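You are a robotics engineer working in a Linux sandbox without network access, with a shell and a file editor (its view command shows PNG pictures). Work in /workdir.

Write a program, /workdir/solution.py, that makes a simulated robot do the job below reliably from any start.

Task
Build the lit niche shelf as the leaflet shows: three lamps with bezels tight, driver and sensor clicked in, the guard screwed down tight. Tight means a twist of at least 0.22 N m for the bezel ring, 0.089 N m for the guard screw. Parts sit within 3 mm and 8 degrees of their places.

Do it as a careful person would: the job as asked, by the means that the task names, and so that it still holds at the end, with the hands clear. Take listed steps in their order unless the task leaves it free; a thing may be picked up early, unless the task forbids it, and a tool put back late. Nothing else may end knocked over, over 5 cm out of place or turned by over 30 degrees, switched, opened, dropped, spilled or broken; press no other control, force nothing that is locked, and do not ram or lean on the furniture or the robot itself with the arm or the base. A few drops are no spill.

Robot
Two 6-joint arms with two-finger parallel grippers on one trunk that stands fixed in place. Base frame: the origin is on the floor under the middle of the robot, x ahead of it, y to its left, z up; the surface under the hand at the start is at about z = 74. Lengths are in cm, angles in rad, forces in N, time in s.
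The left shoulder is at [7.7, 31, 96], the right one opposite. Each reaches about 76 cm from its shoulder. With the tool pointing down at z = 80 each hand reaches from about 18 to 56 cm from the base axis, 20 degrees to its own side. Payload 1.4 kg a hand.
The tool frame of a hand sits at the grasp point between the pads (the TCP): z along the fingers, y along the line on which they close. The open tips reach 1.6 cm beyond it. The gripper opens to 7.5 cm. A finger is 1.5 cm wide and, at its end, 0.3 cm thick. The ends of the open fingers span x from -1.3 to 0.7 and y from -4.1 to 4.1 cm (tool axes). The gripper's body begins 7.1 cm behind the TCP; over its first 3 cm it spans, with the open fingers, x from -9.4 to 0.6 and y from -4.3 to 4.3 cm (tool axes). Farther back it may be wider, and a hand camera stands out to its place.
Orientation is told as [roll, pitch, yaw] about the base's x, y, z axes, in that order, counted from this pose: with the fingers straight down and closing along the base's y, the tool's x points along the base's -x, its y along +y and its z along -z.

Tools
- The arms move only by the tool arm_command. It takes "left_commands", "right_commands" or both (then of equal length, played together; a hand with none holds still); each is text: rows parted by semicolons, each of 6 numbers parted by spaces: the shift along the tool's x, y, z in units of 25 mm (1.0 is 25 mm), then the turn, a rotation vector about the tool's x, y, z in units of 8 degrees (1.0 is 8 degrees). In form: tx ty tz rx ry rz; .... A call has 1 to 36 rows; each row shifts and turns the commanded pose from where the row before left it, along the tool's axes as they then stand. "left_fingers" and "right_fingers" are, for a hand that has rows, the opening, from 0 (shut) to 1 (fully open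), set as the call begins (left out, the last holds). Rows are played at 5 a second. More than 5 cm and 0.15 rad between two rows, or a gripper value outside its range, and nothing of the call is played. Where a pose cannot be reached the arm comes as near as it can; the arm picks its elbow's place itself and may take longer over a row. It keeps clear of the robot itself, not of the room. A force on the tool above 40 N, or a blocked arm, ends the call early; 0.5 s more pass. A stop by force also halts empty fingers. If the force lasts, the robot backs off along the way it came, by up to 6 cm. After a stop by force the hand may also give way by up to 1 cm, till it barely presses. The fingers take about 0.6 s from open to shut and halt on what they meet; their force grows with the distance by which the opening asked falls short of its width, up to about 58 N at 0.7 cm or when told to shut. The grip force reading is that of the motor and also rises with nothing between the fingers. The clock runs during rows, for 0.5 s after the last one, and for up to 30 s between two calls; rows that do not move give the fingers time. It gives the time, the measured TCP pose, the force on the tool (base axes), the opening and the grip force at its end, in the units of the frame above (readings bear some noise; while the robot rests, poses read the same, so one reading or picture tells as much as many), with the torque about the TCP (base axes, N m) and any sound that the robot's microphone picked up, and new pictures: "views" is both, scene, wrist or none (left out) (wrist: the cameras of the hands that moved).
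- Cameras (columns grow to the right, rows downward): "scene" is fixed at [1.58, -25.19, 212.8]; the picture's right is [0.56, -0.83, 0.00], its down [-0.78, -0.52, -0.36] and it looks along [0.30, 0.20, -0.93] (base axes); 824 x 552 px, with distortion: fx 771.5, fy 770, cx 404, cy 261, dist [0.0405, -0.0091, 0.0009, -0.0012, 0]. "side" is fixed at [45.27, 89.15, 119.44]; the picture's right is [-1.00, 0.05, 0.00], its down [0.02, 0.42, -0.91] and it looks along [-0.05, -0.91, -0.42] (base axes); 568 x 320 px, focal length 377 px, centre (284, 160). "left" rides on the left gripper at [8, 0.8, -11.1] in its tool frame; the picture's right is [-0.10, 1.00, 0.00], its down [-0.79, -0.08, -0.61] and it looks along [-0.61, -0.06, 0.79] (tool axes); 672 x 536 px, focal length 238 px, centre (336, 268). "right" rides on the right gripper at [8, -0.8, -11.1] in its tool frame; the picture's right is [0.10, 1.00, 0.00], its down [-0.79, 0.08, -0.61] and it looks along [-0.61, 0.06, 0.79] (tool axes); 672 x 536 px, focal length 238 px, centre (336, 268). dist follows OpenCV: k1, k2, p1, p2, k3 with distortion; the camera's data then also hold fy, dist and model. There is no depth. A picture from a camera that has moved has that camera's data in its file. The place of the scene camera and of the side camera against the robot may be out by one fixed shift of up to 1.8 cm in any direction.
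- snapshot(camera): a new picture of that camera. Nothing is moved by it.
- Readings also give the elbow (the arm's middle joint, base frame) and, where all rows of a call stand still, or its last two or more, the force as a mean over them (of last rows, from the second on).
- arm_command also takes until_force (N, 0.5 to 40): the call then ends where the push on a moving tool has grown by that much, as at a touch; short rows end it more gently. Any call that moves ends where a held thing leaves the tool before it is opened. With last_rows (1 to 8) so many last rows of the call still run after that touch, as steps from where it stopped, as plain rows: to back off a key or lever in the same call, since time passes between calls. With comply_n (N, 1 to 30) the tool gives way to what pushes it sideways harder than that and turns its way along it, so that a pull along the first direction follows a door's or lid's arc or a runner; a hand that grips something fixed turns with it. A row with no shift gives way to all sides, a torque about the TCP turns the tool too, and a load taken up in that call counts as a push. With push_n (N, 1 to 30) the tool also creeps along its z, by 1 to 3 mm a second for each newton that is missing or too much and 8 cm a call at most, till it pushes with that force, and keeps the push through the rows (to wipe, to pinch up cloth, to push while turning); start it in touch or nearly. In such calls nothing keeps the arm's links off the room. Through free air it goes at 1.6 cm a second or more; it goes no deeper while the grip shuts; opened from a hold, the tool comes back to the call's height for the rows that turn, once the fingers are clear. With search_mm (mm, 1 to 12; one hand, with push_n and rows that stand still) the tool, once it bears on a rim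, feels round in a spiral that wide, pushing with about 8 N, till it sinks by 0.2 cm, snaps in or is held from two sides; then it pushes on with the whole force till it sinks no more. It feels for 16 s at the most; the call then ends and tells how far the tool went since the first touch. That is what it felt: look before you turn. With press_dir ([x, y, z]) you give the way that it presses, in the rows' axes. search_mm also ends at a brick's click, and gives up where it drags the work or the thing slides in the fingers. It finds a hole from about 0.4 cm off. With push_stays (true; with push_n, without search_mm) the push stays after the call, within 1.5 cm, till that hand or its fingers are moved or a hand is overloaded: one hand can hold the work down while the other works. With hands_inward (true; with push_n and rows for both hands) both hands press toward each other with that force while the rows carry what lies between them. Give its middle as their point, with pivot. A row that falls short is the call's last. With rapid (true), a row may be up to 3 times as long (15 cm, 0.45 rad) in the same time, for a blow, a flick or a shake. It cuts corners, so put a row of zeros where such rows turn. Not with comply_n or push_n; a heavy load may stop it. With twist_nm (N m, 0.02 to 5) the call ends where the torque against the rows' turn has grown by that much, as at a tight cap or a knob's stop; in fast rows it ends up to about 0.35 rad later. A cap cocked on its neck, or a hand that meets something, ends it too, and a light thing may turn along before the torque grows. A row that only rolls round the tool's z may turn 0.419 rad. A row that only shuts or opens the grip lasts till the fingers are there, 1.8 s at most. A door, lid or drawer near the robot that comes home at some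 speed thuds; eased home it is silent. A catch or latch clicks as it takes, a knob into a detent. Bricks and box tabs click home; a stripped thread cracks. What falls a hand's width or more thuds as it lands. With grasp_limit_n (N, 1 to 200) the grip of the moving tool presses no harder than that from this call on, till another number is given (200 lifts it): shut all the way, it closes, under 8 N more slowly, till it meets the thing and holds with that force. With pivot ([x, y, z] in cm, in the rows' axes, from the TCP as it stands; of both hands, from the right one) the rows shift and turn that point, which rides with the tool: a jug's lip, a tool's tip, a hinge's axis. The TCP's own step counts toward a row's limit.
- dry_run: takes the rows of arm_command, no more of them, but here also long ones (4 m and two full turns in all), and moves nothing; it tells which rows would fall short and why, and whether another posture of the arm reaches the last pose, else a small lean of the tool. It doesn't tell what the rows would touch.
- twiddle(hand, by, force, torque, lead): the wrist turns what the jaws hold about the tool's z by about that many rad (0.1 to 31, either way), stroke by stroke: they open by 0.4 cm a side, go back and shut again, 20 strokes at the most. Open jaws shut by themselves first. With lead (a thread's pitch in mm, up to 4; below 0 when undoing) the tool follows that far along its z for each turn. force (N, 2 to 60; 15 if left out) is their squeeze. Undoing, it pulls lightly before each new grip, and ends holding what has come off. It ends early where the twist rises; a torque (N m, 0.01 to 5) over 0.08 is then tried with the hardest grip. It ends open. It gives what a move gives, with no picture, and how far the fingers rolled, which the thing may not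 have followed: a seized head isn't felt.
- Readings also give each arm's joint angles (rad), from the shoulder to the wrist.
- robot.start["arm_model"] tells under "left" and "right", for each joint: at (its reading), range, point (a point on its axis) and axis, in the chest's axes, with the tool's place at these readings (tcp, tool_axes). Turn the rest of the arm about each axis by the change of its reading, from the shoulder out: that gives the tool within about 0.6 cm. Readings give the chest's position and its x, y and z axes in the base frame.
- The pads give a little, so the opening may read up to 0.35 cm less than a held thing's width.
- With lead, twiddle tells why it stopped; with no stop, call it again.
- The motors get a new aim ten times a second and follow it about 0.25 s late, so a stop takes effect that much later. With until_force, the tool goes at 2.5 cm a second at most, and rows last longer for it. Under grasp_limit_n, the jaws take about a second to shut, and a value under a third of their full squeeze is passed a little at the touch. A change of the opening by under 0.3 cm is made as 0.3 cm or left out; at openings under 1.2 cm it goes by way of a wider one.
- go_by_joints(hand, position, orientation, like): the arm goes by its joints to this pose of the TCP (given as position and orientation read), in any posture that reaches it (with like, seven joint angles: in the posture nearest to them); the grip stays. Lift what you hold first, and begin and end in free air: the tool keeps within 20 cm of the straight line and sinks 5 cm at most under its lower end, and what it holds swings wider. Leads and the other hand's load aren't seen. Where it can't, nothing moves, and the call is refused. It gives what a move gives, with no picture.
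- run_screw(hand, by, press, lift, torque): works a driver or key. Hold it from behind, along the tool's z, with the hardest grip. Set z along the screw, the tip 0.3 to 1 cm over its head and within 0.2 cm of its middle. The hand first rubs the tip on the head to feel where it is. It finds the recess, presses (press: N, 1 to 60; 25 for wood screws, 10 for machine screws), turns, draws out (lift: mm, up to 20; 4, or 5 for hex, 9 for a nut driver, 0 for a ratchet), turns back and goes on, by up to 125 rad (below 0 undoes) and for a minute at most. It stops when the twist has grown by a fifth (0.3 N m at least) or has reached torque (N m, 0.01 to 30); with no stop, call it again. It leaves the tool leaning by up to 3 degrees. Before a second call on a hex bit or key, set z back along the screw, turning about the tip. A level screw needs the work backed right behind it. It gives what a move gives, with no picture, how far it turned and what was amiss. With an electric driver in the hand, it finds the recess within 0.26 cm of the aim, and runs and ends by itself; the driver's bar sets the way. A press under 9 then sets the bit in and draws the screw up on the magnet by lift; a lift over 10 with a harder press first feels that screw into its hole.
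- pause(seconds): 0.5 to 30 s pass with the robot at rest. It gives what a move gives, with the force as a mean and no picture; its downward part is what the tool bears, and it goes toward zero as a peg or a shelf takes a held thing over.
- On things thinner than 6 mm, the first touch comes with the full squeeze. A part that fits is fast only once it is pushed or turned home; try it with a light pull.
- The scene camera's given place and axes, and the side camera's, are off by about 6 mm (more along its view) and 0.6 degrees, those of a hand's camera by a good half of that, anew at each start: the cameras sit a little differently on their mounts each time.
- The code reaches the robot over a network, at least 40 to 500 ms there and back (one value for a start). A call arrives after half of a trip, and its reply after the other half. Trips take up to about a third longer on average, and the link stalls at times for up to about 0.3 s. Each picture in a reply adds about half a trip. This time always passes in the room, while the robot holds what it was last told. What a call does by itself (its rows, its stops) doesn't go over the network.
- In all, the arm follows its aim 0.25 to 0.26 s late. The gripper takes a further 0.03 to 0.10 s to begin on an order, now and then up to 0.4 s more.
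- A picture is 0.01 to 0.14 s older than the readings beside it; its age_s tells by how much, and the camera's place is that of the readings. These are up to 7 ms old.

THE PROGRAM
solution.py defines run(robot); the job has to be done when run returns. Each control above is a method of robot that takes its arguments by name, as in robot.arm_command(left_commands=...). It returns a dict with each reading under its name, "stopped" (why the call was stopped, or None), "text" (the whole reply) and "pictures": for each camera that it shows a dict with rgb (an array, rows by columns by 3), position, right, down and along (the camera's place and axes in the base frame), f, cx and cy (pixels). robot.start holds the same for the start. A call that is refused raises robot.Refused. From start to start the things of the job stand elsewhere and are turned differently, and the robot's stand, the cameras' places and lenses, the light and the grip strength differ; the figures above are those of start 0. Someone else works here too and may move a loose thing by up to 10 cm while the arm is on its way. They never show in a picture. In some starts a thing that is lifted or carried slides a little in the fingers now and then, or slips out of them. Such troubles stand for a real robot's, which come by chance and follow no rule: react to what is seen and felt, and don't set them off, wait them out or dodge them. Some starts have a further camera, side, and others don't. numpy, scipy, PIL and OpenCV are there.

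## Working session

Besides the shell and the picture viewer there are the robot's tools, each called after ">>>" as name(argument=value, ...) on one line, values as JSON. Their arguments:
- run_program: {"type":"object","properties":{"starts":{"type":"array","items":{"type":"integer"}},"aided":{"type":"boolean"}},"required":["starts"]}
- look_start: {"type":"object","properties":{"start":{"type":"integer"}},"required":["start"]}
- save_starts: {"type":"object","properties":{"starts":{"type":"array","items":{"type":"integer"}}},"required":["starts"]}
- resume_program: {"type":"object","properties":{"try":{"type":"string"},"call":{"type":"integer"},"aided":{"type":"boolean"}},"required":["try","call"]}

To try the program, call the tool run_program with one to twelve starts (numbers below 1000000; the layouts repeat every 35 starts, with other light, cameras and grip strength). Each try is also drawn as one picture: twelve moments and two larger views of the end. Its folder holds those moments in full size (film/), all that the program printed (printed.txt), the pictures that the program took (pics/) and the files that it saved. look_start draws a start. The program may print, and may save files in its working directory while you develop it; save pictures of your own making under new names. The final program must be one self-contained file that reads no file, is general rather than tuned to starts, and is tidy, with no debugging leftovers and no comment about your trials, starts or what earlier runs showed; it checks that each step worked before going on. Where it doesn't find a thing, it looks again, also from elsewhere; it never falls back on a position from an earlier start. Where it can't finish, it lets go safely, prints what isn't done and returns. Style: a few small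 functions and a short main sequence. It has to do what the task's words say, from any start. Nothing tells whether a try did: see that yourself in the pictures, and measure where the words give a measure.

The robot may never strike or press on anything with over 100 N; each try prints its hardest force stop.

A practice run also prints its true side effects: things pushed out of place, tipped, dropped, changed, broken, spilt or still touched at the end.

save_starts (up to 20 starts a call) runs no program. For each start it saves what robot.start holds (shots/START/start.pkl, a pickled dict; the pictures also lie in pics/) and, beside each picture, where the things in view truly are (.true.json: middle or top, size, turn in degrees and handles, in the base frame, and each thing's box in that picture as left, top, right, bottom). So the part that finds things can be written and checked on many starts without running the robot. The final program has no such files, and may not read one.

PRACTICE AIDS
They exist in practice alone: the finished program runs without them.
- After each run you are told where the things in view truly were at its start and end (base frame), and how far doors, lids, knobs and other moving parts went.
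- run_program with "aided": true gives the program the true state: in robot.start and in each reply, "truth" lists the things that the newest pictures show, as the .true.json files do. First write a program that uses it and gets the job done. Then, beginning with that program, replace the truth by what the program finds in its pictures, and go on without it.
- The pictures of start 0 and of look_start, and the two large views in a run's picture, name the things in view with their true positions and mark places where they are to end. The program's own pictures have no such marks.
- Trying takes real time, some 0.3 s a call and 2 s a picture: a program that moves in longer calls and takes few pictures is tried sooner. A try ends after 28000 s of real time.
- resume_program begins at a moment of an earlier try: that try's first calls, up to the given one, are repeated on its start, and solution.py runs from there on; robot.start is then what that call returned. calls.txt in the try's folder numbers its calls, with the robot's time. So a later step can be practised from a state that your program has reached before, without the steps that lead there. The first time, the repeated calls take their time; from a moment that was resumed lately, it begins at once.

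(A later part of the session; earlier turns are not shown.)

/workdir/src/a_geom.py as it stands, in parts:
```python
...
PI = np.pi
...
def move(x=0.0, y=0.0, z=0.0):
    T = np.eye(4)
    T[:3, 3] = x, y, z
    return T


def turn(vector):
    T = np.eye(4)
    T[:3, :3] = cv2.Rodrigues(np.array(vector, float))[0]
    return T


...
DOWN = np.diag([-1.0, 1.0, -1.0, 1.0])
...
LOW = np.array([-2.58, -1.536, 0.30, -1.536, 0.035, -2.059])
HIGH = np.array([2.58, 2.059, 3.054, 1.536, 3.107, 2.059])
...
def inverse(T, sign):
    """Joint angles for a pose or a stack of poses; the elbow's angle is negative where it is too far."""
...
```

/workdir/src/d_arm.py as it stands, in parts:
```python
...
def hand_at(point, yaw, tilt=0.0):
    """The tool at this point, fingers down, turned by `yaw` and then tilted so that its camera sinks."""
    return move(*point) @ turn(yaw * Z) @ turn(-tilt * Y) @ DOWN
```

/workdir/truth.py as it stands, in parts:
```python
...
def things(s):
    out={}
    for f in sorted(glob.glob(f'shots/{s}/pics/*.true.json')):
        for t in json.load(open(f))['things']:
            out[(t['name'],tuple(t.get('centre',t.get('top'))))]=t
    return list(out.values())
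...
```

```bash
cd /workdir && ls && cat src/a_geom.py
```

```text
base0.py
build.py
cal1.pkl
cal1.py
cal2.py
crop.py
debug.py
dev.py
edge0.py
fing.py
fing2.py
kin0.py
mont.py
pics
runs
shots
solution.py
src
start0
stiff.py
t1.py
t2.py
truth.py
v
vis0.py
x1.py
xcommon.py
import cv2
import numpy as np
from scipy.spatial.transform import Rotation

TABLE = 74.0
X, Y, Z = np.eye(3)
PI = np.pi


class Trouble(Exception):
    """A step did not work out."""


# ---------------------------------------------------------------- poses (4 x 4, cm and rad)

def move(x=0.0, y=0.0, z=0.0):
    T = np.eye(4)
    T[:3, 3] = x, y, z
    return T


def turn(vector):
    T = np.eye(4)
    T[:3, :3] = cv2.Rodrigues(np.array(vector, float))[0]
    return T


def inv(T):
    out = np.eye(4)
    out[:3, :3] = T[:3, :3].T
    out[:3, 3] = -T[:3, 3] @ T[:3, :3]
    return out


def step_of(T):
    """Shift and rotation vector of a pose."""
    return np.r_[T[:3, 3], Rotation.from_matrix(T[:3, :3]).as_rotvec()]


def pose_of(step):
    return move(*step[:3]) @ turn(step[3:])


def carry(T, points):
    return np.asarray(points) @ T[:3, :3].T + T[:3, 3]


def between(A, B, t):
    return A @ pose_of(t * step_of(inv(A) @ B))


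def norm(v):
    return np.linalg.norm(v, axis=-1)


def yaw_of(T):
    return np.arctan2(T[1, 0], T[0, 0])


def tilt_of(T):
    return np.arccos(np.clip(T[2, 2], -1, 1))


def wrap(angle):
    return (angle + PI) % (2 * PI) - PI


# ---------------------------------------------------------------- the arms' kinematics

DOWN = np.diag([-1.0, 1.0, -1.0, 1.0])
SIDES = {"left": 1, "right": -1}
LOW = np.array([-2.58, -1.536, 0.30, -1.536, 0.035, -2.059])
HIGH = np.array([2.58, 2.059, 3.054, 1.536, 3.107, 2.059])
UPPER_ARM, FOREARM, WRIST, HAND = 26.4, np.array([24.5, 0, 6.0]), 7.4, np.array([4.4, 0, 16.63])


def links(q, sign):
    """The frames of the six joints, then that of the tool."""
    out = [move(6, 30 * sign, 96) @ turn(-sign * q[0] * Z)]
    out.append(out[-1] @ move(2) @ turn(q[1] * Y))
    out.append(out[-1] @ move(z=UPPER_ARM) @ turn((q[2] - PI / 2) * Y))
    out.append(out[-1] @ move(*FOREARM) @ turn((q[3] - PI / 2) * Y))
    out.append(out[-1] @ move(z=-WRIST) @ turn(sign * (q[4] - PI / 2) * X))
    out.append(out[-1] @ turn(sign * q[5] * Z))
    return out + [out[-1] @ DOWN @ move(*HAND)]


def forward(q, sign):
    return links(q, sign)[-1]


def inverse(T, sign):
    """Joint angles for a pose or a stack of poses; the elbow's angle is negative where it is too far."""
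    wrist = T[..., :3, 3] - T[..., :3, :3] @ HAND - [6, 30 * sign, 96]
    swing = np.arctan2(wrist[..., 1], wrist[..., 0])
    R = T[..., :3, :3] * [-1, 1, -1]
    c, s = np.cos(swing)[..., None], np.sin(swing)[..., None]
    ahead, across = c * R[..., 0, :] + s * R[..., 1, :], c * R[..., 1, :] - s * R[..., 0, :]
    pitch = np.arctan2(ahead[..., 2], R[..., 2, 2])
    lean = -np.arcsin(np.clip(across[..., 2], -1, 1))
    roll = np.arctan2(across[..., 0], across[..., 1])
    x = norm(wrist[..., :2]) - 2 + WRIST * np.sin(pitch)
    z = wrist[..., 2] + WRIST * np.cos(pitch)
    a, b = UPPER_ARM, norm(FOREARM)
    cosine = (x * x + z * z - a * a - b * b) / (2 * a * b)
    bend = np.arccos(np.clip(cosine, -1, 1))
    shoulder = np.arctan2(x, z) - np.arctan2(b * np.sin(bend), a + b * np.cos(bend))
    elbow = np.where(cosine > 1, -cosine, bend + np.arctan2(FOREARM[2], FOREARM[0]))
    return np.stack([-sign * swing, shoulder, elbow, pitch - shoulder - elbow + PI, PI / 2 + sign * lean,
                     sign * roll], -1)


def jacobian(q, sign):
    """How the tool shifts (m) and turns for each joint, in the base's axes."""
    *joints, tool = links(q, sign)
    axes = [-sign * Z, Y, Y, Y, sign * X, sign * Z]
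    axes = np.array([F[:3, :3] @ a for F, a in zip(joints, axes)])
    return np.r_[np.cross(axes, [(tool - F)[:3, 3] / 100 for F in joints]).T, axes.T]
```

```bash
cd /workdir && cat src/b_vision.py src/c_models.py
```

```text
# ---------------------------------------------------------------- pictures and edge models

class View:
    """A picture with the pose of its camera and a mask of what the gripper leaves free."""

    def __init__(self, picture, pose=None):
        self.rgb = picture["rgb"]
        self.image = cv2.GaussianBlur(self.rgb.astype(np.float32), (0, 0), 0.6)
        self.free = np.ones(self.rgb.shape[:2], np.float32)
        self.focal = np.array([picture["f"], picture.get("fy", picture["f"])])
        self.centre = np.array([picture["cx"], picture["cy"]]) - 0.5
        self.dist = picture.get("dist")
        if pose is None:
            pose = move(*picture["position"])
            axes = np.array([picture["right"], picture["down"], picture["along"]]).T
            pose[:3, :3] = Rotation.from_matrix(axes).as_matrix()
        self.pose = pose

    @property
    def eye(self):
        return self.pose[:3, 3]

    def project(self, points):
        local = (points - self.eye) @ self.pose[:3, :3]
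        u = local[..., :2] / np.maximum(local[..., 2:], 0.01)
        if self.dist is not None:
            k1, k2, p1, p2, k3 = self.dist
            x, y = u[..., 0], u[..., 1]
            r = x * x + y * y
            g = 1 + r * (k1 + r * (k2 + r * k3))
            u = np.stack([x * g + 2 * p1 * x * y + p2 * (r + 2 * x * x),
                          y * g + p1 * (r + 2 * y * y) + 2 * p2 * x * y], -1)
        return u * self.focal + self.centre

    def hide(self, points, margin=2):
        """Mask the outline of these points."""
        hull = cv2.convexHull(np.clip(self.project(points), -3000, 3000).round().astype(np.int32))
        cv2.fillConvexPoly(self.free, hull, 0)
        cv2.polylines(self.free, [hull], True, 0, 2 * margin + 1)


def sample(image, pixels):
    """The image at these places; zero outside it."""
    flat = np.asarray(pixels, np.float32).reshape(-1, 2)
    padded = np.r_[flat, np.zeros((-len(flat) % 512, 2), np.float32)].reshape(-1, 512, 2)
    out = cv2.remap(image, padded, None, cv2.INTER_LINEAR).reshape((-1,) + image.shape[2:])
    return out[:len(flat)].reshape(pixels.shape[:-1] + image.shape[2:])


# An edge model has a row for each point: place, direction along the edge, direction across it,
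# and the mix of red, green and blue that rises in that direction.
LIGHTER = np.array([0.6, 0.4, 0.0])
BLUER = np.array([0.0, 0.0, 1.0])
REDDER = np.array([1.0, 0.0, -1.0])


def arc(centre, radius, rises, n=32, start=0.0, end=2 * PI):
    a = start + (np.arange(n) + 0.5) / n * (end - start)
    out = np.c_[np.cos(a), np.sin(a), 0 * a]
    return np.c_[centre + radius * out, np.cross(Z, out), out, np.tile(rises, (n, 1))]


def line(a, b, across, rises, step=0.5):
    a, b = np.array(a, float), np.array(b, float)
    n = max(1, round(norm(b - a) / step))
    t = (np.arange(n)[:, None] + 0.5) / n
    return np.c_[a + t * (b - a), np.tile(np.r_[(b - a) / norm(b - a), across, rises], (n, 1))]


def rectangle(centre, x, y, rises, step=0.5, corner=0.15):
    c = np.array(centre, float)
    sides = [line(c + s * x * X - (y - corner) * Y, c + s * x * X + (y - corner) * Y, s * X, rises, step) for s in (-1, 1)]
    sides += [line(c + s * y * Y - (x - corner) * X, c + s * y * Y + (x - corner) * X, s * Y, rises, step) for s in (-1, 1)]
    return np.vstack(sides)


def draw_edges(view, edges, poses):
    """Pixel, direction along and direction across for each edge point, at one pose or a stack of poses."""
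    R = np.swapaxes(poses[..., :3, :3], -1, -2)
    points = edges[:, :3] @ R + poses[..., None, :3, 3]
    u = view.project(points)
    along = view.project(points + 0.01 * edges[:, 3:6] @ R) - u
    along /= norm(along)[..., None] + 1e-12
    across = along[..., ::-1] * [1, -1]
    outward = view.project(points + 0.01 * edges[:, 6:9] @ R) - u
    return u, along, across * np.sign((across * outward).sum(-1, keepdims=True))


def find_edges(view, edges, T, reach):
    """For each edge point the best matching edge within reach: its pixel, its normal and a weight."""
    u, along, across = draw_edges(view, edges, T)
    s = np.arange(-reach - 1, reach + 1.01, 0.5)
    strip = u[:, None] + s[:, None] * across[:, None]
    colours = sum(sample(view.image, strip + k * along[:, None]) for k in (-1, 0, 1)) / 3
    level = (colours * edges[:, None, 9:]).sum(-1)
    rise = level[:, 2:] - level[:, :-2]
    before, at, after, s = rise[:, :-2], rise[:, 1:-1], rise[:, 2:], s[2:-2]
    peaks = at * (at >= before) * (at >= after) * (sample(view.free, strip[:, 2:-2]) > 0.9)
    best = np.arange(len(u)), np.argmax(peaks * np.exp(-0.5 * (s / reach) ** 2), 1)
    offset = s[best[1]] + 0.25 * (before - after)[best] / np.minimum((before - 2 * at + after)[best], -1e-6)
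    seen = (sample(view.free, u) > 0.9) & (sample(view.free, u + 3 * across) + sample(view.free, u - 3 * across) > 0.9)
    weight = np.minimum(peaks[best] / 15, 1) * (peaks[best] > 2.5) * seen
    return u + np.where(weight > 0, offset, 0)[:, None] * across, across, weight, seen


class Fit:
    """A pose fitted to edges, the share and count of the visible points that agree, and how sure it is."""

    def __init__(self, view, edges, guess, spread, reaches=(5, 3, 2, 2), start=None):
        T, swell = (guess if start is None else start), 0.0
        prior = np.r_[1 / np.array(spread, float) ** 2, 1 / 0.15 ** 2]
        for reach in reaches:
            found, across, weight, seen = find_edges(view, edges, T, reach)
            for k in range(3):
                points = carry(T, edges[:, :3])
                u = view.project(points)
                slope = np.stack([((view.project(points + 1e-3 * a) - u) * across).sum(1) * 1e3
                                  for a in T[:3, :3].T], 1)
                J = np.c_[slope, np.cross(edges[:, :3], slope), np.sign(edges[:, 9:].sum(1))]
                miss = ((found - u) * across).sum(1) - swell * J[:, 6]
                w = weight / (1 + (miss / max(0.45, reach / (1.5 + 1.5 * k))) ** 2) ** 2 / 0.5 ** 2
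                sure = J.T @ (J * w[:, None])
                back = np.r_[step_of(inv(T) @ guess), -swell]
                change = np.linalg.solve(sure + np.diag(prior), J.T @ (w * miss) + prior * back)
                T, swell = T @ pose_of(change[:6]), swell + change[6]
        self.pose, self.sure = T, sure[:6, :6]
        self.agrees = (weight > 0) & (abs(miss) < 0.8)
        self.count = int(self.agrees.sum())
        self.share = self.count / max(seen.sum(), 1)
        self.score = (weight * np.exp(-(miss / 0.8) ** 2)).sum()


def edge_scores(view, edges, poses, blur=1.5):
    """How well the picture's edges follow the model at each of these poses."""
    u, _, across = draw_edges(view, edges, poses)
    image = cv2.GaussianBlur(view.image, (0, 0), blur)
    ahead, behind = u + blur * across, u - blur * across
    rise = ((sample(image, ahead) - sample(image, behind)) * edges[:, 9:]).sum(-1)
    free = np.minimum(sample(view.free, ahead), sample(view.free, behind)) > 0.9
    return (np.tanh(rise / 20) * free).sum(-1)


def shifted(T, xs, ys, zs=(0.0,)):
    """The pose, shifted over a grid in the base's axes."""
    grid = np.stack(np.meshgrid(xs, ys, zs), -1).reshape(-1, 3)
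    poses = np.tile(T, (len(grid), 1, 1))
    poses[:, :3, 3] += grid
    return poses


def span(reach, step):
    n = round(reach / step)
    return np.arange(-n, n + 1) * step


# ---------------------------------------------------------------- shapes of the gripper and the shelf

CAMERA = {"left": pose_of([8.04, 0.785, -11.13, -0.496, -0.548, 1.601]),
          "right": pose_of([8.04, -0.785, -11.13, -0.533, -0.484, 1.415])}
FINGER_INSIDE = np.array([[0.45, 0.02, 1.55], [-0.55, 0.02, 1.51], [-0.87, 0.02, 1.27], [-1.11, 0.02, 0.92],
                          [-1.61, 0.03, 0.33], [-2.13, 0.04, -0.24], [-2.9, 0.09, -1.08], [-3.66, 0.15, -1.89],
                          [-4.43, 0.2, -2.74]])
FINGER_OUTSIDE = np.array([[0.52, 0.3, 1.34], [0.52, 0.43, 0.69], [0.53, 0.55, 0.0], [0.55, 0.69, -0.81],
                           [0.55, 0.83, -1.39], [0.58, 1.04, -1.93], [0.59, 1.43, -2.86], [0.58, 1.93, -4.04],
                           [0.55, 2.24, -4.71], [0.47, 2.5, -5.41]])
FINGER_ROOT = np.array([[0.5, 2.6, -7.0], [0.5, 0.3, -7.0], [-7.0, 0.3, -5.5]])


def on_finger(points, width, sign):
    return (np.asarray(points) + width / 2 * Y) * [1, sign, 1]


def finger_edges(width):
    rows = []
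    for sign in (-1, 1):
        for outline, across in ((FINGER_INSIDE, -Y), (FINGER_OUTSIDE, Y)):
            p = on_finger(outline, width, sign)
            rows += [line(a, b, sign * across, LIGHTER, 0.2) for a, b in zip(p, p[1:])]
        rows.append(line(*on_finger([[0.51, 0.05, 1.55], [0.51, 0.25, 1.55]], width, sign), X + Z, LIGHTER, 0.07))
    return np.vstack(rows)


LAMPS = [np.array([x, -4.2, 0]) for x in (-9.6, 0, 9.6)]
KEY = np.array([0, 3.7, 0])
POCKET = np.array([-3.2, 4.8, 0])
SCREW_HOLES = [POCKET + 7.3 * s * X for s in (-1, 1)]
SENSOR_HOLE = np.array([10.8, 4.8, 0])
SHELF_TOP = TABLE + 2.8


def shelf_edges():
    rows = [arc(c, 2.635, LIGHTER) for c in LAMPS] + [arc(c + KEY, 0.315, LIGHTER, 8) for c in LAMPS]
    rows += [arc(c, 0.21, LIGHTER, 8) for c in SCREW_HOLES] + [arc(SENSOR_HOLE, 0.81, LIGHTER, 16)]
    rows += [rectangle(POCKET, 5.535, 1.84, LIGHTER), rectangle([0, 0, 0], 15, 8.5, BLUER - 0.7 * X, 1.0, 0.5)]
    for s in (-1, 1):
        h = 0.155 * s
        rows += [line([a, 1.5 + h, 0], [b, 1.5 + h, 0], s * Y, -BLUER) for a, b in ((-9.2, -0.5), (0.5, 9.1))]
        rows += [line([x + h, a, 0], [x + h, b, 0], s * X, -BLUER, 0.3) for x, a, b in
                 ((-9.6, 0.1, 1.2), (0, 0.1, 1.2), (0, 1.8, 2.8), (9.6, 0.1, 1.2), (10.8, 1.8, 3.7))]
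    return np.vstack(rows)


SHELF_EDGES = shelf_edges()
```

```bash
cd /workdir && cat src/d_arm.py debug.py build.py xcommon.py x1.py dev.py truth.py mont.py
```

```text
# ---------------------------------------------------------------- one arm

OPEN = 7.5
STIFFNESS = np.array([80.0, 80.0, 80.0, 10.0, 10.0, 10.0])
FRICTION_LAG = np.array([2.0, 6.0, 7.0, 5.0, 3.5, 3.0]) / 1000
BACKLASH = np.array([1.7, 0, 0, 0, 0, 0.5]) / 1000


class Arm:
    """An arm with soft joints. `q` are the joints as read, `aim` as commanded, `pose` is where the tool truly is."""

    def __init__(self, robot, side):
        self.robot, self.side, self.sign = robot, side, SIDES[side]
        self.offset, self.mount = np.zeros(6), CAMERA[side]
        self.lag = np.outer([-1, 1], FRICTION_LAG)
        self.q, self.play, self.heard = None, np.zeros(6), []
        self.read(robot.start)
        self.aim = self.q

    def read(self, reply):
        tool = move(*reply[self.side + "_position"])
        tool[:3, :3] = Rotation.from_euler("xyz", reply[self.side + "_orientation"]).as_matrix()
        q = inverse(tool @ DOWN, self.sign)
        if self.q is not None:
            self.play = np.clip(self.play + self.q - q, -BACKLASH, BACKLASH)
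        self.q, self.reply = q, reply
        self.width = reply[self.side + "_width"]
        self.force = np.array(reply[self.side + "_contact_force"])

    def slack(self, q):
        """What the true joint angles have over the readings: zero errors and sag."""
        s, e, w, r = np.moveaxis(q[..., 1:5], -1, 0)
        reach = UPPER_ARM * np.sin(s) - FOREARM[0] * np.sin(-s - e) - FOREARM[2] * np.cos(s + e)
        return self.offset + np.stack([0 * s, 0.00026 * (reach - 33), 0 * s, 0.011 * np.sin(s + e + w),
                                       0.0107 * np.cos(r), 0 * s], -1)

    @property
    def joints(self):
        return self.q + self.slack(self.q) + self.play

    @property
    def pose(self):
        return forward(self.joints, self.sign)

    def room(self, poses):
        """The angle that is left to the nearest joint limit; negative where a pose is out of reach."""
        true = inverse(poses, self.sign)
        q = true - self.slack(true)
        return np.minimum(np.minimum(q, true + [9, 9, 0, 9, 9, 9]) - LOW, HIGH - q).min(-1)

    def send(self, aims, width=None, rest=0, speed=4.0, **options):
        """Command these joint angles one after the other, `speed` cm a row at most."""
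        rows, here = [], forward(self.aim, self.sign)
        for aim in aims:
            whole = step_of(inv(here) @ forward(aim, self.sign))
            n = int(max(norm(whole[:3]) / speed, norm(whole[3:]) / 0.12, abs(aim - self.aim).max() / 0.25)) + 1
            for t in np.arange(1, n + 1) / n:
                there = forward(self.aim + t * (aim - self.aim), self.sign)
                rows.append(step_of(inv(here) @ there) / np.repeat([2.5, np.radians(8)], 3))
                here = there
            self.aim = aim
        rows += [np.zeros(6)] * rest
        if width is not None:
            options[self.side + "_fingers"] = float(np.clip(width / OPEN, 0, 1))
        for first in range(0, len(rows), 36):
            options[self.side + "_commands"] = ";".join(" ".join(f"{v:.5f}" for v in row) for row in rows[first:first + 36])
            self.read(self.robot.arm_command(**options))
            trace("send", self)
            if self.reply["stopped"] or "out of reach" in self.reply["text"]:
                self.aim = self.q
                raise Trouble(f"the {self.side} arm was stopped")

    def follow(self, path, **options):
        """Go through these true joint angles, leading each moving joint by its friction."""
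        aims, aim, at, before = [], self.aim, self.joints, self.q
        way = np.zeros(6)
        for goal in path:
            moves = abs(goal - at) > 0.0008
            way = np.where(moves, np.sign(goal - at), way)
            led = goal - self.slack(goal) + way * BACKLASH + np.where(way > 0, self.lag[1], self.lag[0])
            aim, at = np.where(moves, led, aim), np.where(moves, goal, at)
            aims.append(aim)
        self.send(aims, **options)
        return way * (way * (self.q - before) > -0.0004)

    def learn_friction(self, way):
        lag = np.clip(self.aim - self.q, self.lag[0] - 0.004, self.lag[1] + 0.004)
        for row, sign in enumerate((-1, 1)):
            self.lag[row] += 0.7 * (way == sign) * (lag - self.lag[row])

    def straight(self, goal, step=2.0, **options):
        """Move the tool along a straight line."""
        here = self.pose
        whole = step_of(inv(here) @ goal)
        n = int(max(norm(whole[:3]) / step, norm(whole[3:]) / 0.1)) + 1
        poses = np.array([between(here, goal, t) for t in np.arange(1, n + 1) / n])
        if self.room(poses).min() < min(0, self.room(here)):
            raise Trouble(f"the {self.side} arm cannot reach there")
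        return self.follow(inverse(poses, self.sign), **options)

    def settle(self, goal, within=0.04, point=np.zeros(3), tries=5, **options):
        """Move through free air till this point of the tool is as near to its place as asked."""
        for _ in range(tries):
            self.learn_friction(self.straight(goal, **options))
            miss = carry(self.pose, point) - carry(goal, point)
            trace("settle", miss)
            if norm(miss * [1, 1, 0.4]) < within:
                break

    def press(self, force, torque=(0, 0, 0), at=None, **options):
        """Bend the joints' springs so that the tool pushes with this force (N) and torque (N m)."""
        true = self.joints if at is None else inverse(at, self.sign)
        bend = jacobian(true, self.sign).T @ np.r_[force, torque] / STIFFNESS
        self.send([true - self.slack(true) + self.lag.mean(0) + bend], **options)

    def grip(self, width, rest=2, **options):
        self.send([], width=width, rest=rest, **options)

    def jump(self, goal):
        """Go by the joints; this also makes the commanded pose known."""
        angles = Rotation.from_matrix((goal @ DOWN)[:3, :3]).as_euler("xyz")
        self.read(self.robot.go_by_joints(hand=self.side, position=goal[:3, 3].tolist(), orientation=angles.tolist()))
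        self.aim = inverse(goal, self.sign)

    def look(self):
        view = View(self.robot.snapshot(camera=self.side)["pictures"][self.side], self.pose @ self.mount)
        for sign in (-1, 1):
            for part in (np.r_[FINGER_INSIDE[:6], FINGER_OUTSIDE[:5]],
                         np.r_[FINGER_INSIDE[4:], FINGER_OUTSIDE[4:], FINGER_ROOT]):
                view.hide(carry(self.pose, on_finger(part, self.width, sign)))
        view.hide(carry(self.pose, [[x, y, -6.2] for x in (0.3, -40) for y in (-7, 7)] + [[6, y, -14] for y in (-7, 7)]))
        return view

    def calibrate_camera(self, picture):
        """Find how the camera sits on the hand, from the outline of the fingers."""
        view, edges = View(picture, CAMERA[self.side]), finger_edges(self.width)
        poses = shifted(move(), span(0.9, 0.1), span(0.9, 0.1), span(0.6, 0.3))
        start = poses[np.argmax(edge_scores(view, edges[::2], poses))]
        fit = Fit(view, edges, move(), [0.3] * 3 + [0.005] * 3, (5, 3, 2, 2, 2), start)
        if fit.share > 0.75:
            self.mount = inv(fit.pose) @ CAMERA[self.side]
        return fit.share > 0.75


class Rig:
    """Both arms and the shelf. A Kalman filter over the joints' zero errors and the shelf's place ties them together."""

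    def __init__(self, robot):
        self.robot = robot
        self.left, self.right = self.arms = [Arm(robot, side) for side in SIDES]
        self.state = np.zeros(15)
        self.doubt = np.diag(np.radians([0.7, 0.7, 0.8, 2, 2, 3] * 2 + [0, 0, 0]) ** 2)

    @property
    def shelf(self):
        return move(*self.state[12:14], SHELF_TOP) @ turn(self.state[14] * Z)

    def put_shelf(self, T, shift, angle):
        self.state[12:] = *T[:2, 3], yaw_of(T)
        self.doubt[12:], self.doubt[:, 12:] = 0, 0
        self.doubt[12:, 12:] = np.diag([shift, shift, angle]) ** 2

    def set_state(self, state):
        self.state = state
        self.left.offset, self.right.offset = state[:6], state[6:12]

    def learn(self, arm, seen):
        """Take in that this arm's camera sees the shelf at the pose `seen`."""
        relative, before = inv(arm.pose) @ seen, self.state
        noise = np.diag([0.08, 0.08, 0.08, 0.004, 0.004, 0.002]) ** 2

        def miss(state):
            self.set_state(state)
            return step_of(relative @ inv(self.shelf) @ arm.pose)

        state = before
        for _ in range(2):
            r = miss(state)
            H = np.array([(r - miss(state + 1e-5 * e)) / 1e-5 for e in np.eye(15)]).T
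            gain = self.doubt @ H.T @ np.linalg.inv(H @ self.doubt @ H.T + noise)
            state = before + gain @ (r + H @ (state - before))
        self.doubt = self.doubt - gain @ H @ self.doubt
        trace("learn", arm.side, miss(before), miss(state))
        self.set_state(state)

    def find_shelf(self, view, reach, angle, edges=SHELF_EDGES):
        """The shelf as this picture shows it, searched within this many cm and rad of where it was."""
        step = max(0.12, reach / 14)
        poses = np.concatenate([shifted(self.shelf @ turn(a * Z), span(reach, step), span(reach, step))
                                for a in span(angle, 0.03)])
        scores = edge_scores(view, edges[::3], poses, 1.5 + reach / 3)
        spread = [reach] * 3 + [0.005 + angle / 2] * 3
        fits = [Fit(view, edges, self.shelf, spread, (8, 6, 4, 3, 2, 2) if reach > 1 else (4, 3, 2), poses[k])
                for k in np.argsort(-scores)[:1 + 5 * (reach > 1)]]
        return max(fits, key=lambda fit: fit.score)


def hand_at(point, yaw, tilt=0.0):
    """The tool at this point, fingers down, turned by `yaw` and then tilted so that its camera sinks."""
    return move(*point) @ turn(yaw * Z) @ turn(-tilt * Y) @ DOWN


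# ---- development only
import pickle, time
np.set_printoptions(precision=2, suppress=True, linewidth=200)
_out = open('out.txt', 'w'); _n = [0]; _t0 = time.time()
def say(*a): print(*a, file=_out, flush=True)
def keep(name, obj):
    _n[0] += 1
    pickle.dump(obj, open(f'k{_n[0]:03d}_{name}.pkl', 'wb'))
def trace(what, *a):
    if what == 'send':
        r = a[0].reply
        extra = [l for l in r['text'].split('\n') if not l.startswith(('left_', 'right_', 'chest', 'time_s')) and 'joints allow' not in l]
        if extra: say('   !', r['time_s'], a[0].side, extra)
    elif what in QUIET: pass
    else: say('  ', what, *a)
QUIET = set()
import glob,sys
src=''.join(open(f).read() for f in sorted(glob.glob('/workdir/src/[a-x]_*.py')))
open('/workdir/solution.py','w').write(src+open('/workdir/debug.py').read()+'\n\n'+open(sys.argv[1]).read())
compile(open('/workdir/solution.py').read(),'s','exec')
def truth(rep,name): return [t for t in rep['truth'] if t['name']==name]
def travel(arm,T,z=86):
    a=arm.pose.copy();b=T.copy()
    if a[2,3]<z-1: a[2,3]=z;arm.straight(a,step=4)
    b[2,3]=max(z,b[2,3]);arm.follow([inverse(b,arm.sign)]);arm.settle(T,.1,tries=2)
def park(arm): travel(arm,hand_at([22,50*arm.sign,92],0.8*arm.sign))
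def setup(robot):
    rig=Rig(robot);sh=truth(robot.start,'niche shelf')[0]
    rig.put_shelf(move(*sh['centre'][:2],SHELF_TOP)@turn(np.radians(sh['yaw'])*Z),.05,.005)
    for arm in rig.arms:
        say(arm.calibrate_camera(robot.start['pictures'][arm.side]));arm.jump(hand_at([22,50*arm.sign,92],0.8*arm.sign))
    for arm in rig.arms:
        c=rig.shelf[:3,3]
        for k,(dx,dy,yaw,tilt) in enumerate([(2,4,-.4,0),(2,0,-1.4,0),(3,4,.4,0),(4,0,-.6,.3)]):
            travel(arm,hand_at(c+[dx,dy*arm.sign,9],yaw*arm.sign,tilt))
            v=arm.look();f=rig.find_shelf(v,*((3,.12) if k==0 else (1.2,.03)));say(arm.side,f.count,f.share);rig.learn(arm,f.pose)
        park(arm)
    say(np.degrees(rig.state[:12]),rig.state[12:])
    return rig
def truth(rep,name): return [t for t in rep['truth'] if t['name']==name]
def travel(arm,T,z=86):
    a=arm.pose.copy();b=T.copy()
    if a[2,3]<z-1: a[2,3]=z;arm.straight(a,step=4)
    b[2,3]=max(z,b[2,3]);arm.follow([inverse(b,arm.sign)]);arm.settle(T,.1,tries=2)
def park(arm): travel(arm,hand_at([22,50*arm.sign,92],0.8*arm.sign))
def setup(robot):
    rig=Rig(robot);sh=truth(robot.start,'niche shelf')[0]
    rig.put_shelf(move(*sh['centre'][:2],SHELF_TOP)@turn(np.radians(sh['yaw'])*Z),.05,.005)
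    for arm in rig.arms:
        say(arm.calibrate_camera(robot.start['pictures'][arm.side]));arm.jump(hand_at([22,50*arm.sign,92],0.8*arm.sign))
    for arm in rig.arms:
        c=rig.shelf[:3,3]
        for k,(dx,dy,yaw,tilt) in enumerate([(2,4,-.4,0),(2,0,-1.4,0),(3,4,.4,0),(4,0,-.6,.3)]):
            travel(arm,hand_at(c+[dx,dy*arm.sign,9],yaw*arm.sign,tilt))
            v=arm.look();f=rig.find_shelf(v,*((3,.12) if k==0 else (1.2,.03)));say(arm.side,f.count,f.share);rig.learn(arm,f.pose)
        park(arm)
    say(np.degrees(rig.state[:12]),rig.state[12:])
    return rig
def run(robot):
    rig=setup(robot);QUIET.add('settle');L,R=rig.arms;st=robot.start
    def show(arm,other,name,t,top,yaw,w,depth=1.0):
        c=np.r_[t[:2],top+1.55-depth];G=hand_at(c,yaw)
        arm.grip(w);travel(arm,move(z=3)@G);keep(name+'_above',(arm.look().__dict__,arm.pose));arm.settle(G,.08);arm.grip(0,rest=4)
        say(name,'width',arm.width,arm.reply[arm.side+'_grasp_force']);G=arm.pose
        arm.straight(move(z=3)@G);keep(name+'_held',(arm.look().__dict__,arm.pose))
        s=arm.sign
        H=move(38,4*s,88)@turn(-s*PI/2*Z)@turn(-PI/2*Y)@turn(s*PI/2*X*0)@DOWN@turn(-s*PI/2*Z)
        say('room',arm.room(H));travel(arm,H,88)
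        V=hand_at([38,-1*s,90.5],-s*PI/2*0)@move(-7.5);say('room',other.room(V))
        travel(other,V,91)
        keep(name+'_side',(other.look().__dict__,arm.pose))
        arm.settle(H@turn(-s*0.7*X),.2);keep(name+'_under',(other.look().__dict__,arm.pose))
        park(other);travel(arm,move(z=3)@G);arm.settle(G,.08);arm.grip(w);arm.straight(move(z=4)@G)
    t=truth(st,'lamp housing')[2];show(L,R,'housing',t['centre'],t['foot_top_z'][1],0,6.5)
    t=truth(st,'light module')[2];show(L,R,'module',t['centre'],t['foot_top_z'][1],0,6)
    t=truth(st,'diffuser')[1];show(L,R,'diffuser',t['centre'],t['foot_top_z'][1],0,6.5,.8)
    park(L)
    t=truth(st,'bezel ring')[1];show(R,L,'bezel',t['centre'],t['foot_top_z'][1],0,7.5,1.5)
    t=truth(st,'touch sensor')[0];show(R,L,'sensor',t['centre'],t['foot_top_z'][1],0,4,.6)
    t=truth(st,'plug-in driver')[0];show(R,L,'driver',t['centre'],t['foot_top_z'][1],PI/2,5.5,1.2)
    t=truth(st,'driver guard')[0];show(R,L,'guard',t['centre'],t['foot_top_z'][1],PI/2,5.8,1.0)
# offline helpers: exec the sources
import glob,pickle,sys,json
for _f in sorted(glob.glob('/workdir/src/[a-x]_*.py')): exec(compile(open(_f).read(),_f,'exec'))
from mont import mont
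from truth import things,start
np.set_printoptions(precision=3,suppress=True,linewidth=190)
def overlay(view,E,T,agrees=None,s=3,pad=12,size=None):
    u=view.project(carry(T,E[:,:3]));H,W=view.rgb.shape[:2]
    x0,y0=np.clip(u.min(0)-pad,0,[W-20,H-20]).astype(int);x1,y1=np.clip(u.max(0)+pad,[x0+20,y0+20],[W,H]).astype(int)
    if size: s=size/max(x1-x0,y1-y0)
    im=cv2.resize(view.rgb[y0:y1,x0:x1,::-1],None,fx=s,fy=s,interpolation=cv2.INTER_CUBIC)
    for i,v in enumerate(u):
        c=(0,255,0) if agrees is None or agrees[i] else (0,0,255)
        if abs(v).max()<3000: cv2.circle(im,tuple(np.round(((v-[x0,y0]+.5)*s-.5)*16).astype(int)),14,c,-1,cv2.LINE_AA,4)
    return im
def label(im,t):
    im=np.ascontiguousarray(im);cv2.putText(im,t,(2,12),0,.42,(0,0,0),3);cv2.putText(im,t,(2,12),0,.42,(0,255,255),1);return im
import json,glob,pickle
def things(s):
    out={}
    for f in sorted(glob.glob(f'shots/{s}/pics/*.true.json')):
        for t in json.load(open(f))['things']:
            out[(t['name'],tuple(t.get('centre',t.get('top'))))]=t
    return list(out.values())
def start(s): return pickle.load(open(f'shots/{s}/start.pkl','rb'))
import sys,cv2,numpy as np
def mont(ims,cols,out=None,w=None):
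    if w: ims=[cv2.resize(i,(w,int(i.shape[0]*w/i.shape[1])),interpolation=cv2.INTER_AREA if w<i.shape[1] else cv2.INTER_CUBIC) for i in ims]
    H=max(i.shape[0] for i in ims);W=max(i.shape[1] for i in ims)
    rows=(len(ims)+cols-1)//cols
    M=np.zeros((rows*H,cols*W,3),np.uint8)
    for k,i in enumerate(ims):
        M[k//cols*H:k//cols*H+i.shape[0],k%cols*W:k%cols*W+i.shape[1]]=i
    if out: cv2.imwrite(out,M)
    return M
if __name__=='__main__':
    out,cols,w=sys.argv[1],int(sys.argv[2]),int(sys.argv[3])
    mont([cv2.imread(f) for f in sys.argv[4:]],cols,out,w or None)
```

```bash
cd /workdir && ls runs runs/005_start0 runs/007_start16 | head -60; python3 -c "
from truth import *
for t in things(16): print(t)
"; ls shots/16/pics
```

```text
runs:
004_start1
005_start0
006_start1
006_start14
006_start16
007_start16

runs/005_start0:
calls.txt
film
film.png
log.pkl
pics
printed.txt
solution.py

runs/007_start16:
calls.txt
film
film.png
log.pkl
out.txt
pics
printed.txt
solution.py
{'name': 'niche shelf', 'centre': [33.7, 4.5, 75.4], 'size': [30.0, 17.0, 2.8], 'yaw': -88.0, 'tilt': 0, 'foot_top_z': [74.0, 76.8], 'box': [245, 143, 332, 210]}
{'name': 'lamp housing', 'centre': [27.3, 47.6, 76.2], 'size': [5.8, 7.1, 2.6], 'yaw': -90.0, 'tilt': 0, 'foot_top_z': [74.9, 77.5], 'box': [243, 110, 265, 118]}
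{'name': 'light module', 'centre': [38.0, 45.5, 76.1], 'size': [4.2, 4.2, 2.4], 'yaw': 177.0, 'tilt': 18, 'foot_top_z': [74.3, 77.9], 'box': [281, 111, 294, 120]}
{'name': 'diffuser', 'centre': [52.2, 43.3, 75.1], 'size': [4.9, 4.9, 1.2], 'yaw': -137.0, 'tilt': 12, 'foot_top_z': [73.8, 76.4], 'box': [325, 117, 340, 126]}
{'name': 'lamp housing', 'centre': [27.3, 38.7, 76.2], 'size': [5.8, 7.1, 2.6], 'yaw': -90.0, 'tilt': 0, 'foot_top_z': [74.9, 77.5], 'box': [243, 118, 266, 127]}
{'name': 'light module', 'centre': [37.1, 38.7, 76.2], 'size': [4.2, 4.2, 2.4], 'yaw': -90.0, 'tilt': 0, 'foot_top_z': [75.0, 77.4], 'box': [279, 118, 293, 127]}
{'name': 'diffuser', 'centre': [45.1, 38.7, 75.5], 'size': [4.9, 4.9, 1.2], 'yaw': -90.0, 'tilt': 0, 'foot_top_z': [74.9, 76.1], 'box': [304, 121, 320, 129]}
{'name': 'lamp housing', 'centre': [27.4, 29.7, 76.2], 'size': [5.8, 7.1, 2.6], 'yaw': -90.0, 'tilt': 0, 'foot_top_z': [74.9, 77.5], 'box': [242, 127, 267, 137]}
{'name': 'light module', 'centre': [37.1, 29.7, 76.2], 'size': [4.2, 4.2, 2.4], 'yaw': -90.0, 'tilt': 0, 'foot_top_z': [75.0, 77.4], 'box': [281, 127, 296, 138]}
{'name': 'diffuser', 'centre': [49.3, 26.3, 75.2], 'size': [4.9, 4.9, 1.2], 'yaw': -125.0, 'tilt': 16, 'foot_top_z': [73.8, 76.7], 'box': [324, 133, 341, 146]}
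{'name': 'driver guard', 'centre': [41.2, -25.5, 75.5], 'size': [16.4, 4.3, 1.3], 'yaw': -89.0, 'tilt': 0, 'foot_top_z': [74.9, 76.2], 'box': [320, 220, 360, 278]}
{'name': 'bezel ring', 'centre': [26.0, -17.0, 76.0], 'size': [5.7, 5.7, 2.3], 'yaw': -90.0, 'tilt': 0, 'foot_top_z': [74.9, 77.2], 'box': [232, 205, 264, 231]}
{'name': 'bezel ring', 'centre': [26.0, -26.0, 76.0], 'size': [5.7, 5.7, 2.3], 'yaw': -90.0, 'tilt': 0, 'foot_top_z': [74.9, 77.2], 'box': [229, 231, 265, 262]}
{'name': 'bezel ring', 'centre': [27.9, -34.4, 76.0], 'size': [5.7, 5.7, 2.3], 'yaw': -167.0, 'tilt': 0, 'foot_top_z': [74.9, 77.2], 'box': [239, 260, 279, 298]}
{'name': 'plug-in driver', 'centre': [34.0, -20.8, 76.6], 'size': [11.0, 3.6, 3.2], 'yaw': -90.0, 'tilt': 0, 'foot_top_z': [75.0, 78.2], 'box': [281, 201, 307, 247]}
{'name': 'touch sensor', 'centre': [41.3, -37.6, 76.0], 'size': [2.2, 2.2, 2.2], 'yaw': -137.0, 'tilt': 0, 'foot_top_z': [74.9, 77.1], 'box': [347, 278, 364, 299]}
000_left.json
000_left.png
000_left.true.json
000_right.json
000_right.png
000_right.true.json
000_scene.json
000_scene.png
000_scene.true.json
000_side.json
000_side.png
000_side.true.json
```

>>> look_start(start=16)

```text
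time_s: 0.0
left_position: [35.17, 18.11, 96.38]
left_orientation: [0.003, 0.0, 0.0]
left_contact_force: [-0.3, 0.2, 0.2]
left_ft_torque: [0.02, -0.03, 0.03]
left_width: 7.49
left_grasp_force: 0.1
left_joint angles: [0.342, 0.325, 0.0, 1.511, 1.307, 1.574, 0.342]
left_elbow: [15.78, 26.5, 120.99]
right_position: [30.58, -13.27, 96.41]
right_orientation: [0.004, 0.0, 0.0]
right_contact_force: [-0.7, 0.0, 0.0]
right_ft_torque: [0.02, 0.0, -0.03]
right_width: 7.49
right_grasp_force: 0.0
right_joint angles: [0.522, 0.239, 0.0, 1.621, 1.281, 1.567, 0.522]
right_elbow: [13.1, -25.89, 121.69]
chest position: [-0.01, -0.01, 96.0]
chest axes: [[1.0, 0.0, 0.0], [0.0, 1.0, 0.0], [0.0, 0.0, 1.0]]
pictures: runs/008_start16/pics/000_scene.png, runs/008_start16/pics/000_right.png, runs/008_start16/pics/000_left.png, runs/008_start16/pics/000_side.png
```

View /workdir/runs/008_start16/pics/000_scene.png

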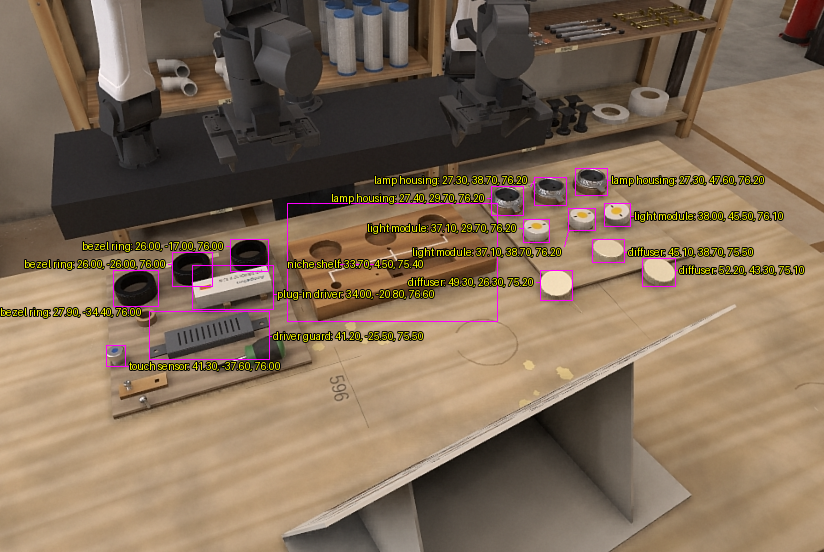

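```bash
cd /workdir && cat shots/16/pics/000_scene.true.json | python3 -c "
import json,sys
d=json.load(sys.stdin);print(d.keys());print({k:v for k,v in d.items() if k!='things'})"; ls runs/005_start0/pics | head -50
```

```text
dict_keys(['time_s', 'things'])
{'time_s': 0.0}
000_left.json
000_left.png
000_right.json
000_right.png
000_scene.json
000_scene.png
000_side.json
000_side.png
001_right.json
001_right.png
002_right.json
002_right.png
003_right.json
003_right.png
005_right.json
005_right.png
006_right.json
006_right.png
008_right.json
008_right.png
009_right.json
009_right.png
010_right.json
010_right.png
012_right.json
012_right.png
013_right.json
013_right.png
014_right.json
014_right.png
016_right.json
016_right.png
017_right.json
017_right.png
019_left.json
019_left.png
020_left.json
020_left.png
022_left.json
022_left.png
023_left.json
023_left.png
024_left.json
024_left.png
027_scene.json
027_scene.png
```

```bash
cd /workdir && cat > t3.py <<'E'
from dev import *
def room(T,s):
    q=inverse(T,s);return np.minimum(q-LOW,HIGH-q).min(-1)
s=1
for x in (30,34,38,42):
  for z in (82,85):
    # holder: fingers point to -y
    for name,H in (('a',move(x,2*s,z)@turn(-s*1.3*X)@DOWN),('b',move(x,2*s,z)@turn(-s*1.0*Z)@turn(-1.4*Y)@DOWN),('c',move(x,2*s,z)@turn(-s*1.0*Z)@turn(-1.4*Y)@DOWN@turn(PI/2*Z)),('d',move(x,2*s,z)@turn(-s*1.0*Z)@turn(-1.4*Y)@DOWN@turn(-PI/2*Z))):
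        print(x,z,name,room(H,s).round(2),end=' | ')
    for yaw in (-.6,0,.5):
        V=hand_at([x,2*s,z+9-11.1+0],yaw*s)@move(-8)
        print(yaw,room(V,-s).round(2),end=' ; ')
    print()
E
python3 t3.py
```

```text
30 82 a 0.44 | 30 82 b -0.35 | 30 82 c -0.63 | 30 82 d -0.48 | -0.6 0.68 ; 0 0.47 ; 0.5 0.29 ; 
30 85 a 0.44 | 30 85 b -0.15 | 30 85 c -0.51 | 30 85 d -0.36 | -0.6 0.58 ; 0 0.37 ; 0.5 0.18 ; 
34 82 a 0.41 | 34 82 b -0.19 | 34 82 c -0.48 | 34 82 d -0.29 | -0.6 0.58 ; 0 0.29 ; 0.5 -1.4 ; 
34 85 a 0.41 | 34 85 b -0.02 | 34 85 c -0.36 | 34 85 d -0.18 | -0.6 0.48 ; 0 0.18 ; 0.5 -1.44 ; 
38 82 a 0.38 | 38 82 b -0.05 | 38 82 c -0.32 | 38 82 d -0.12 | -0.6 0.44 ; 0 -1.43 ; 0.5 -1.64 ; 
38 85 a 0.38 | 38 85 b 0.09 | 38 85 c -0.21 | 38 85 d -0.02 | -0.6 0.35 ; 0 -1.48 ; 0.5 -1.68 ; 
42 82 a 0.36 | 42 82 b 0.09 | 42 82 c -0.17 | 42 82 d 0.03 | -0.6 0.18 ; 0 -1.7 ; 0.5 -1.9 ; 
42 85 a 0.36 | 42 85 b 0.21 | 42 85 c -0.07 | 42 85 d 0.12 | -0.6 -1.31 ; 0 -1.75 ; 0.5 -1.94 ; 
```

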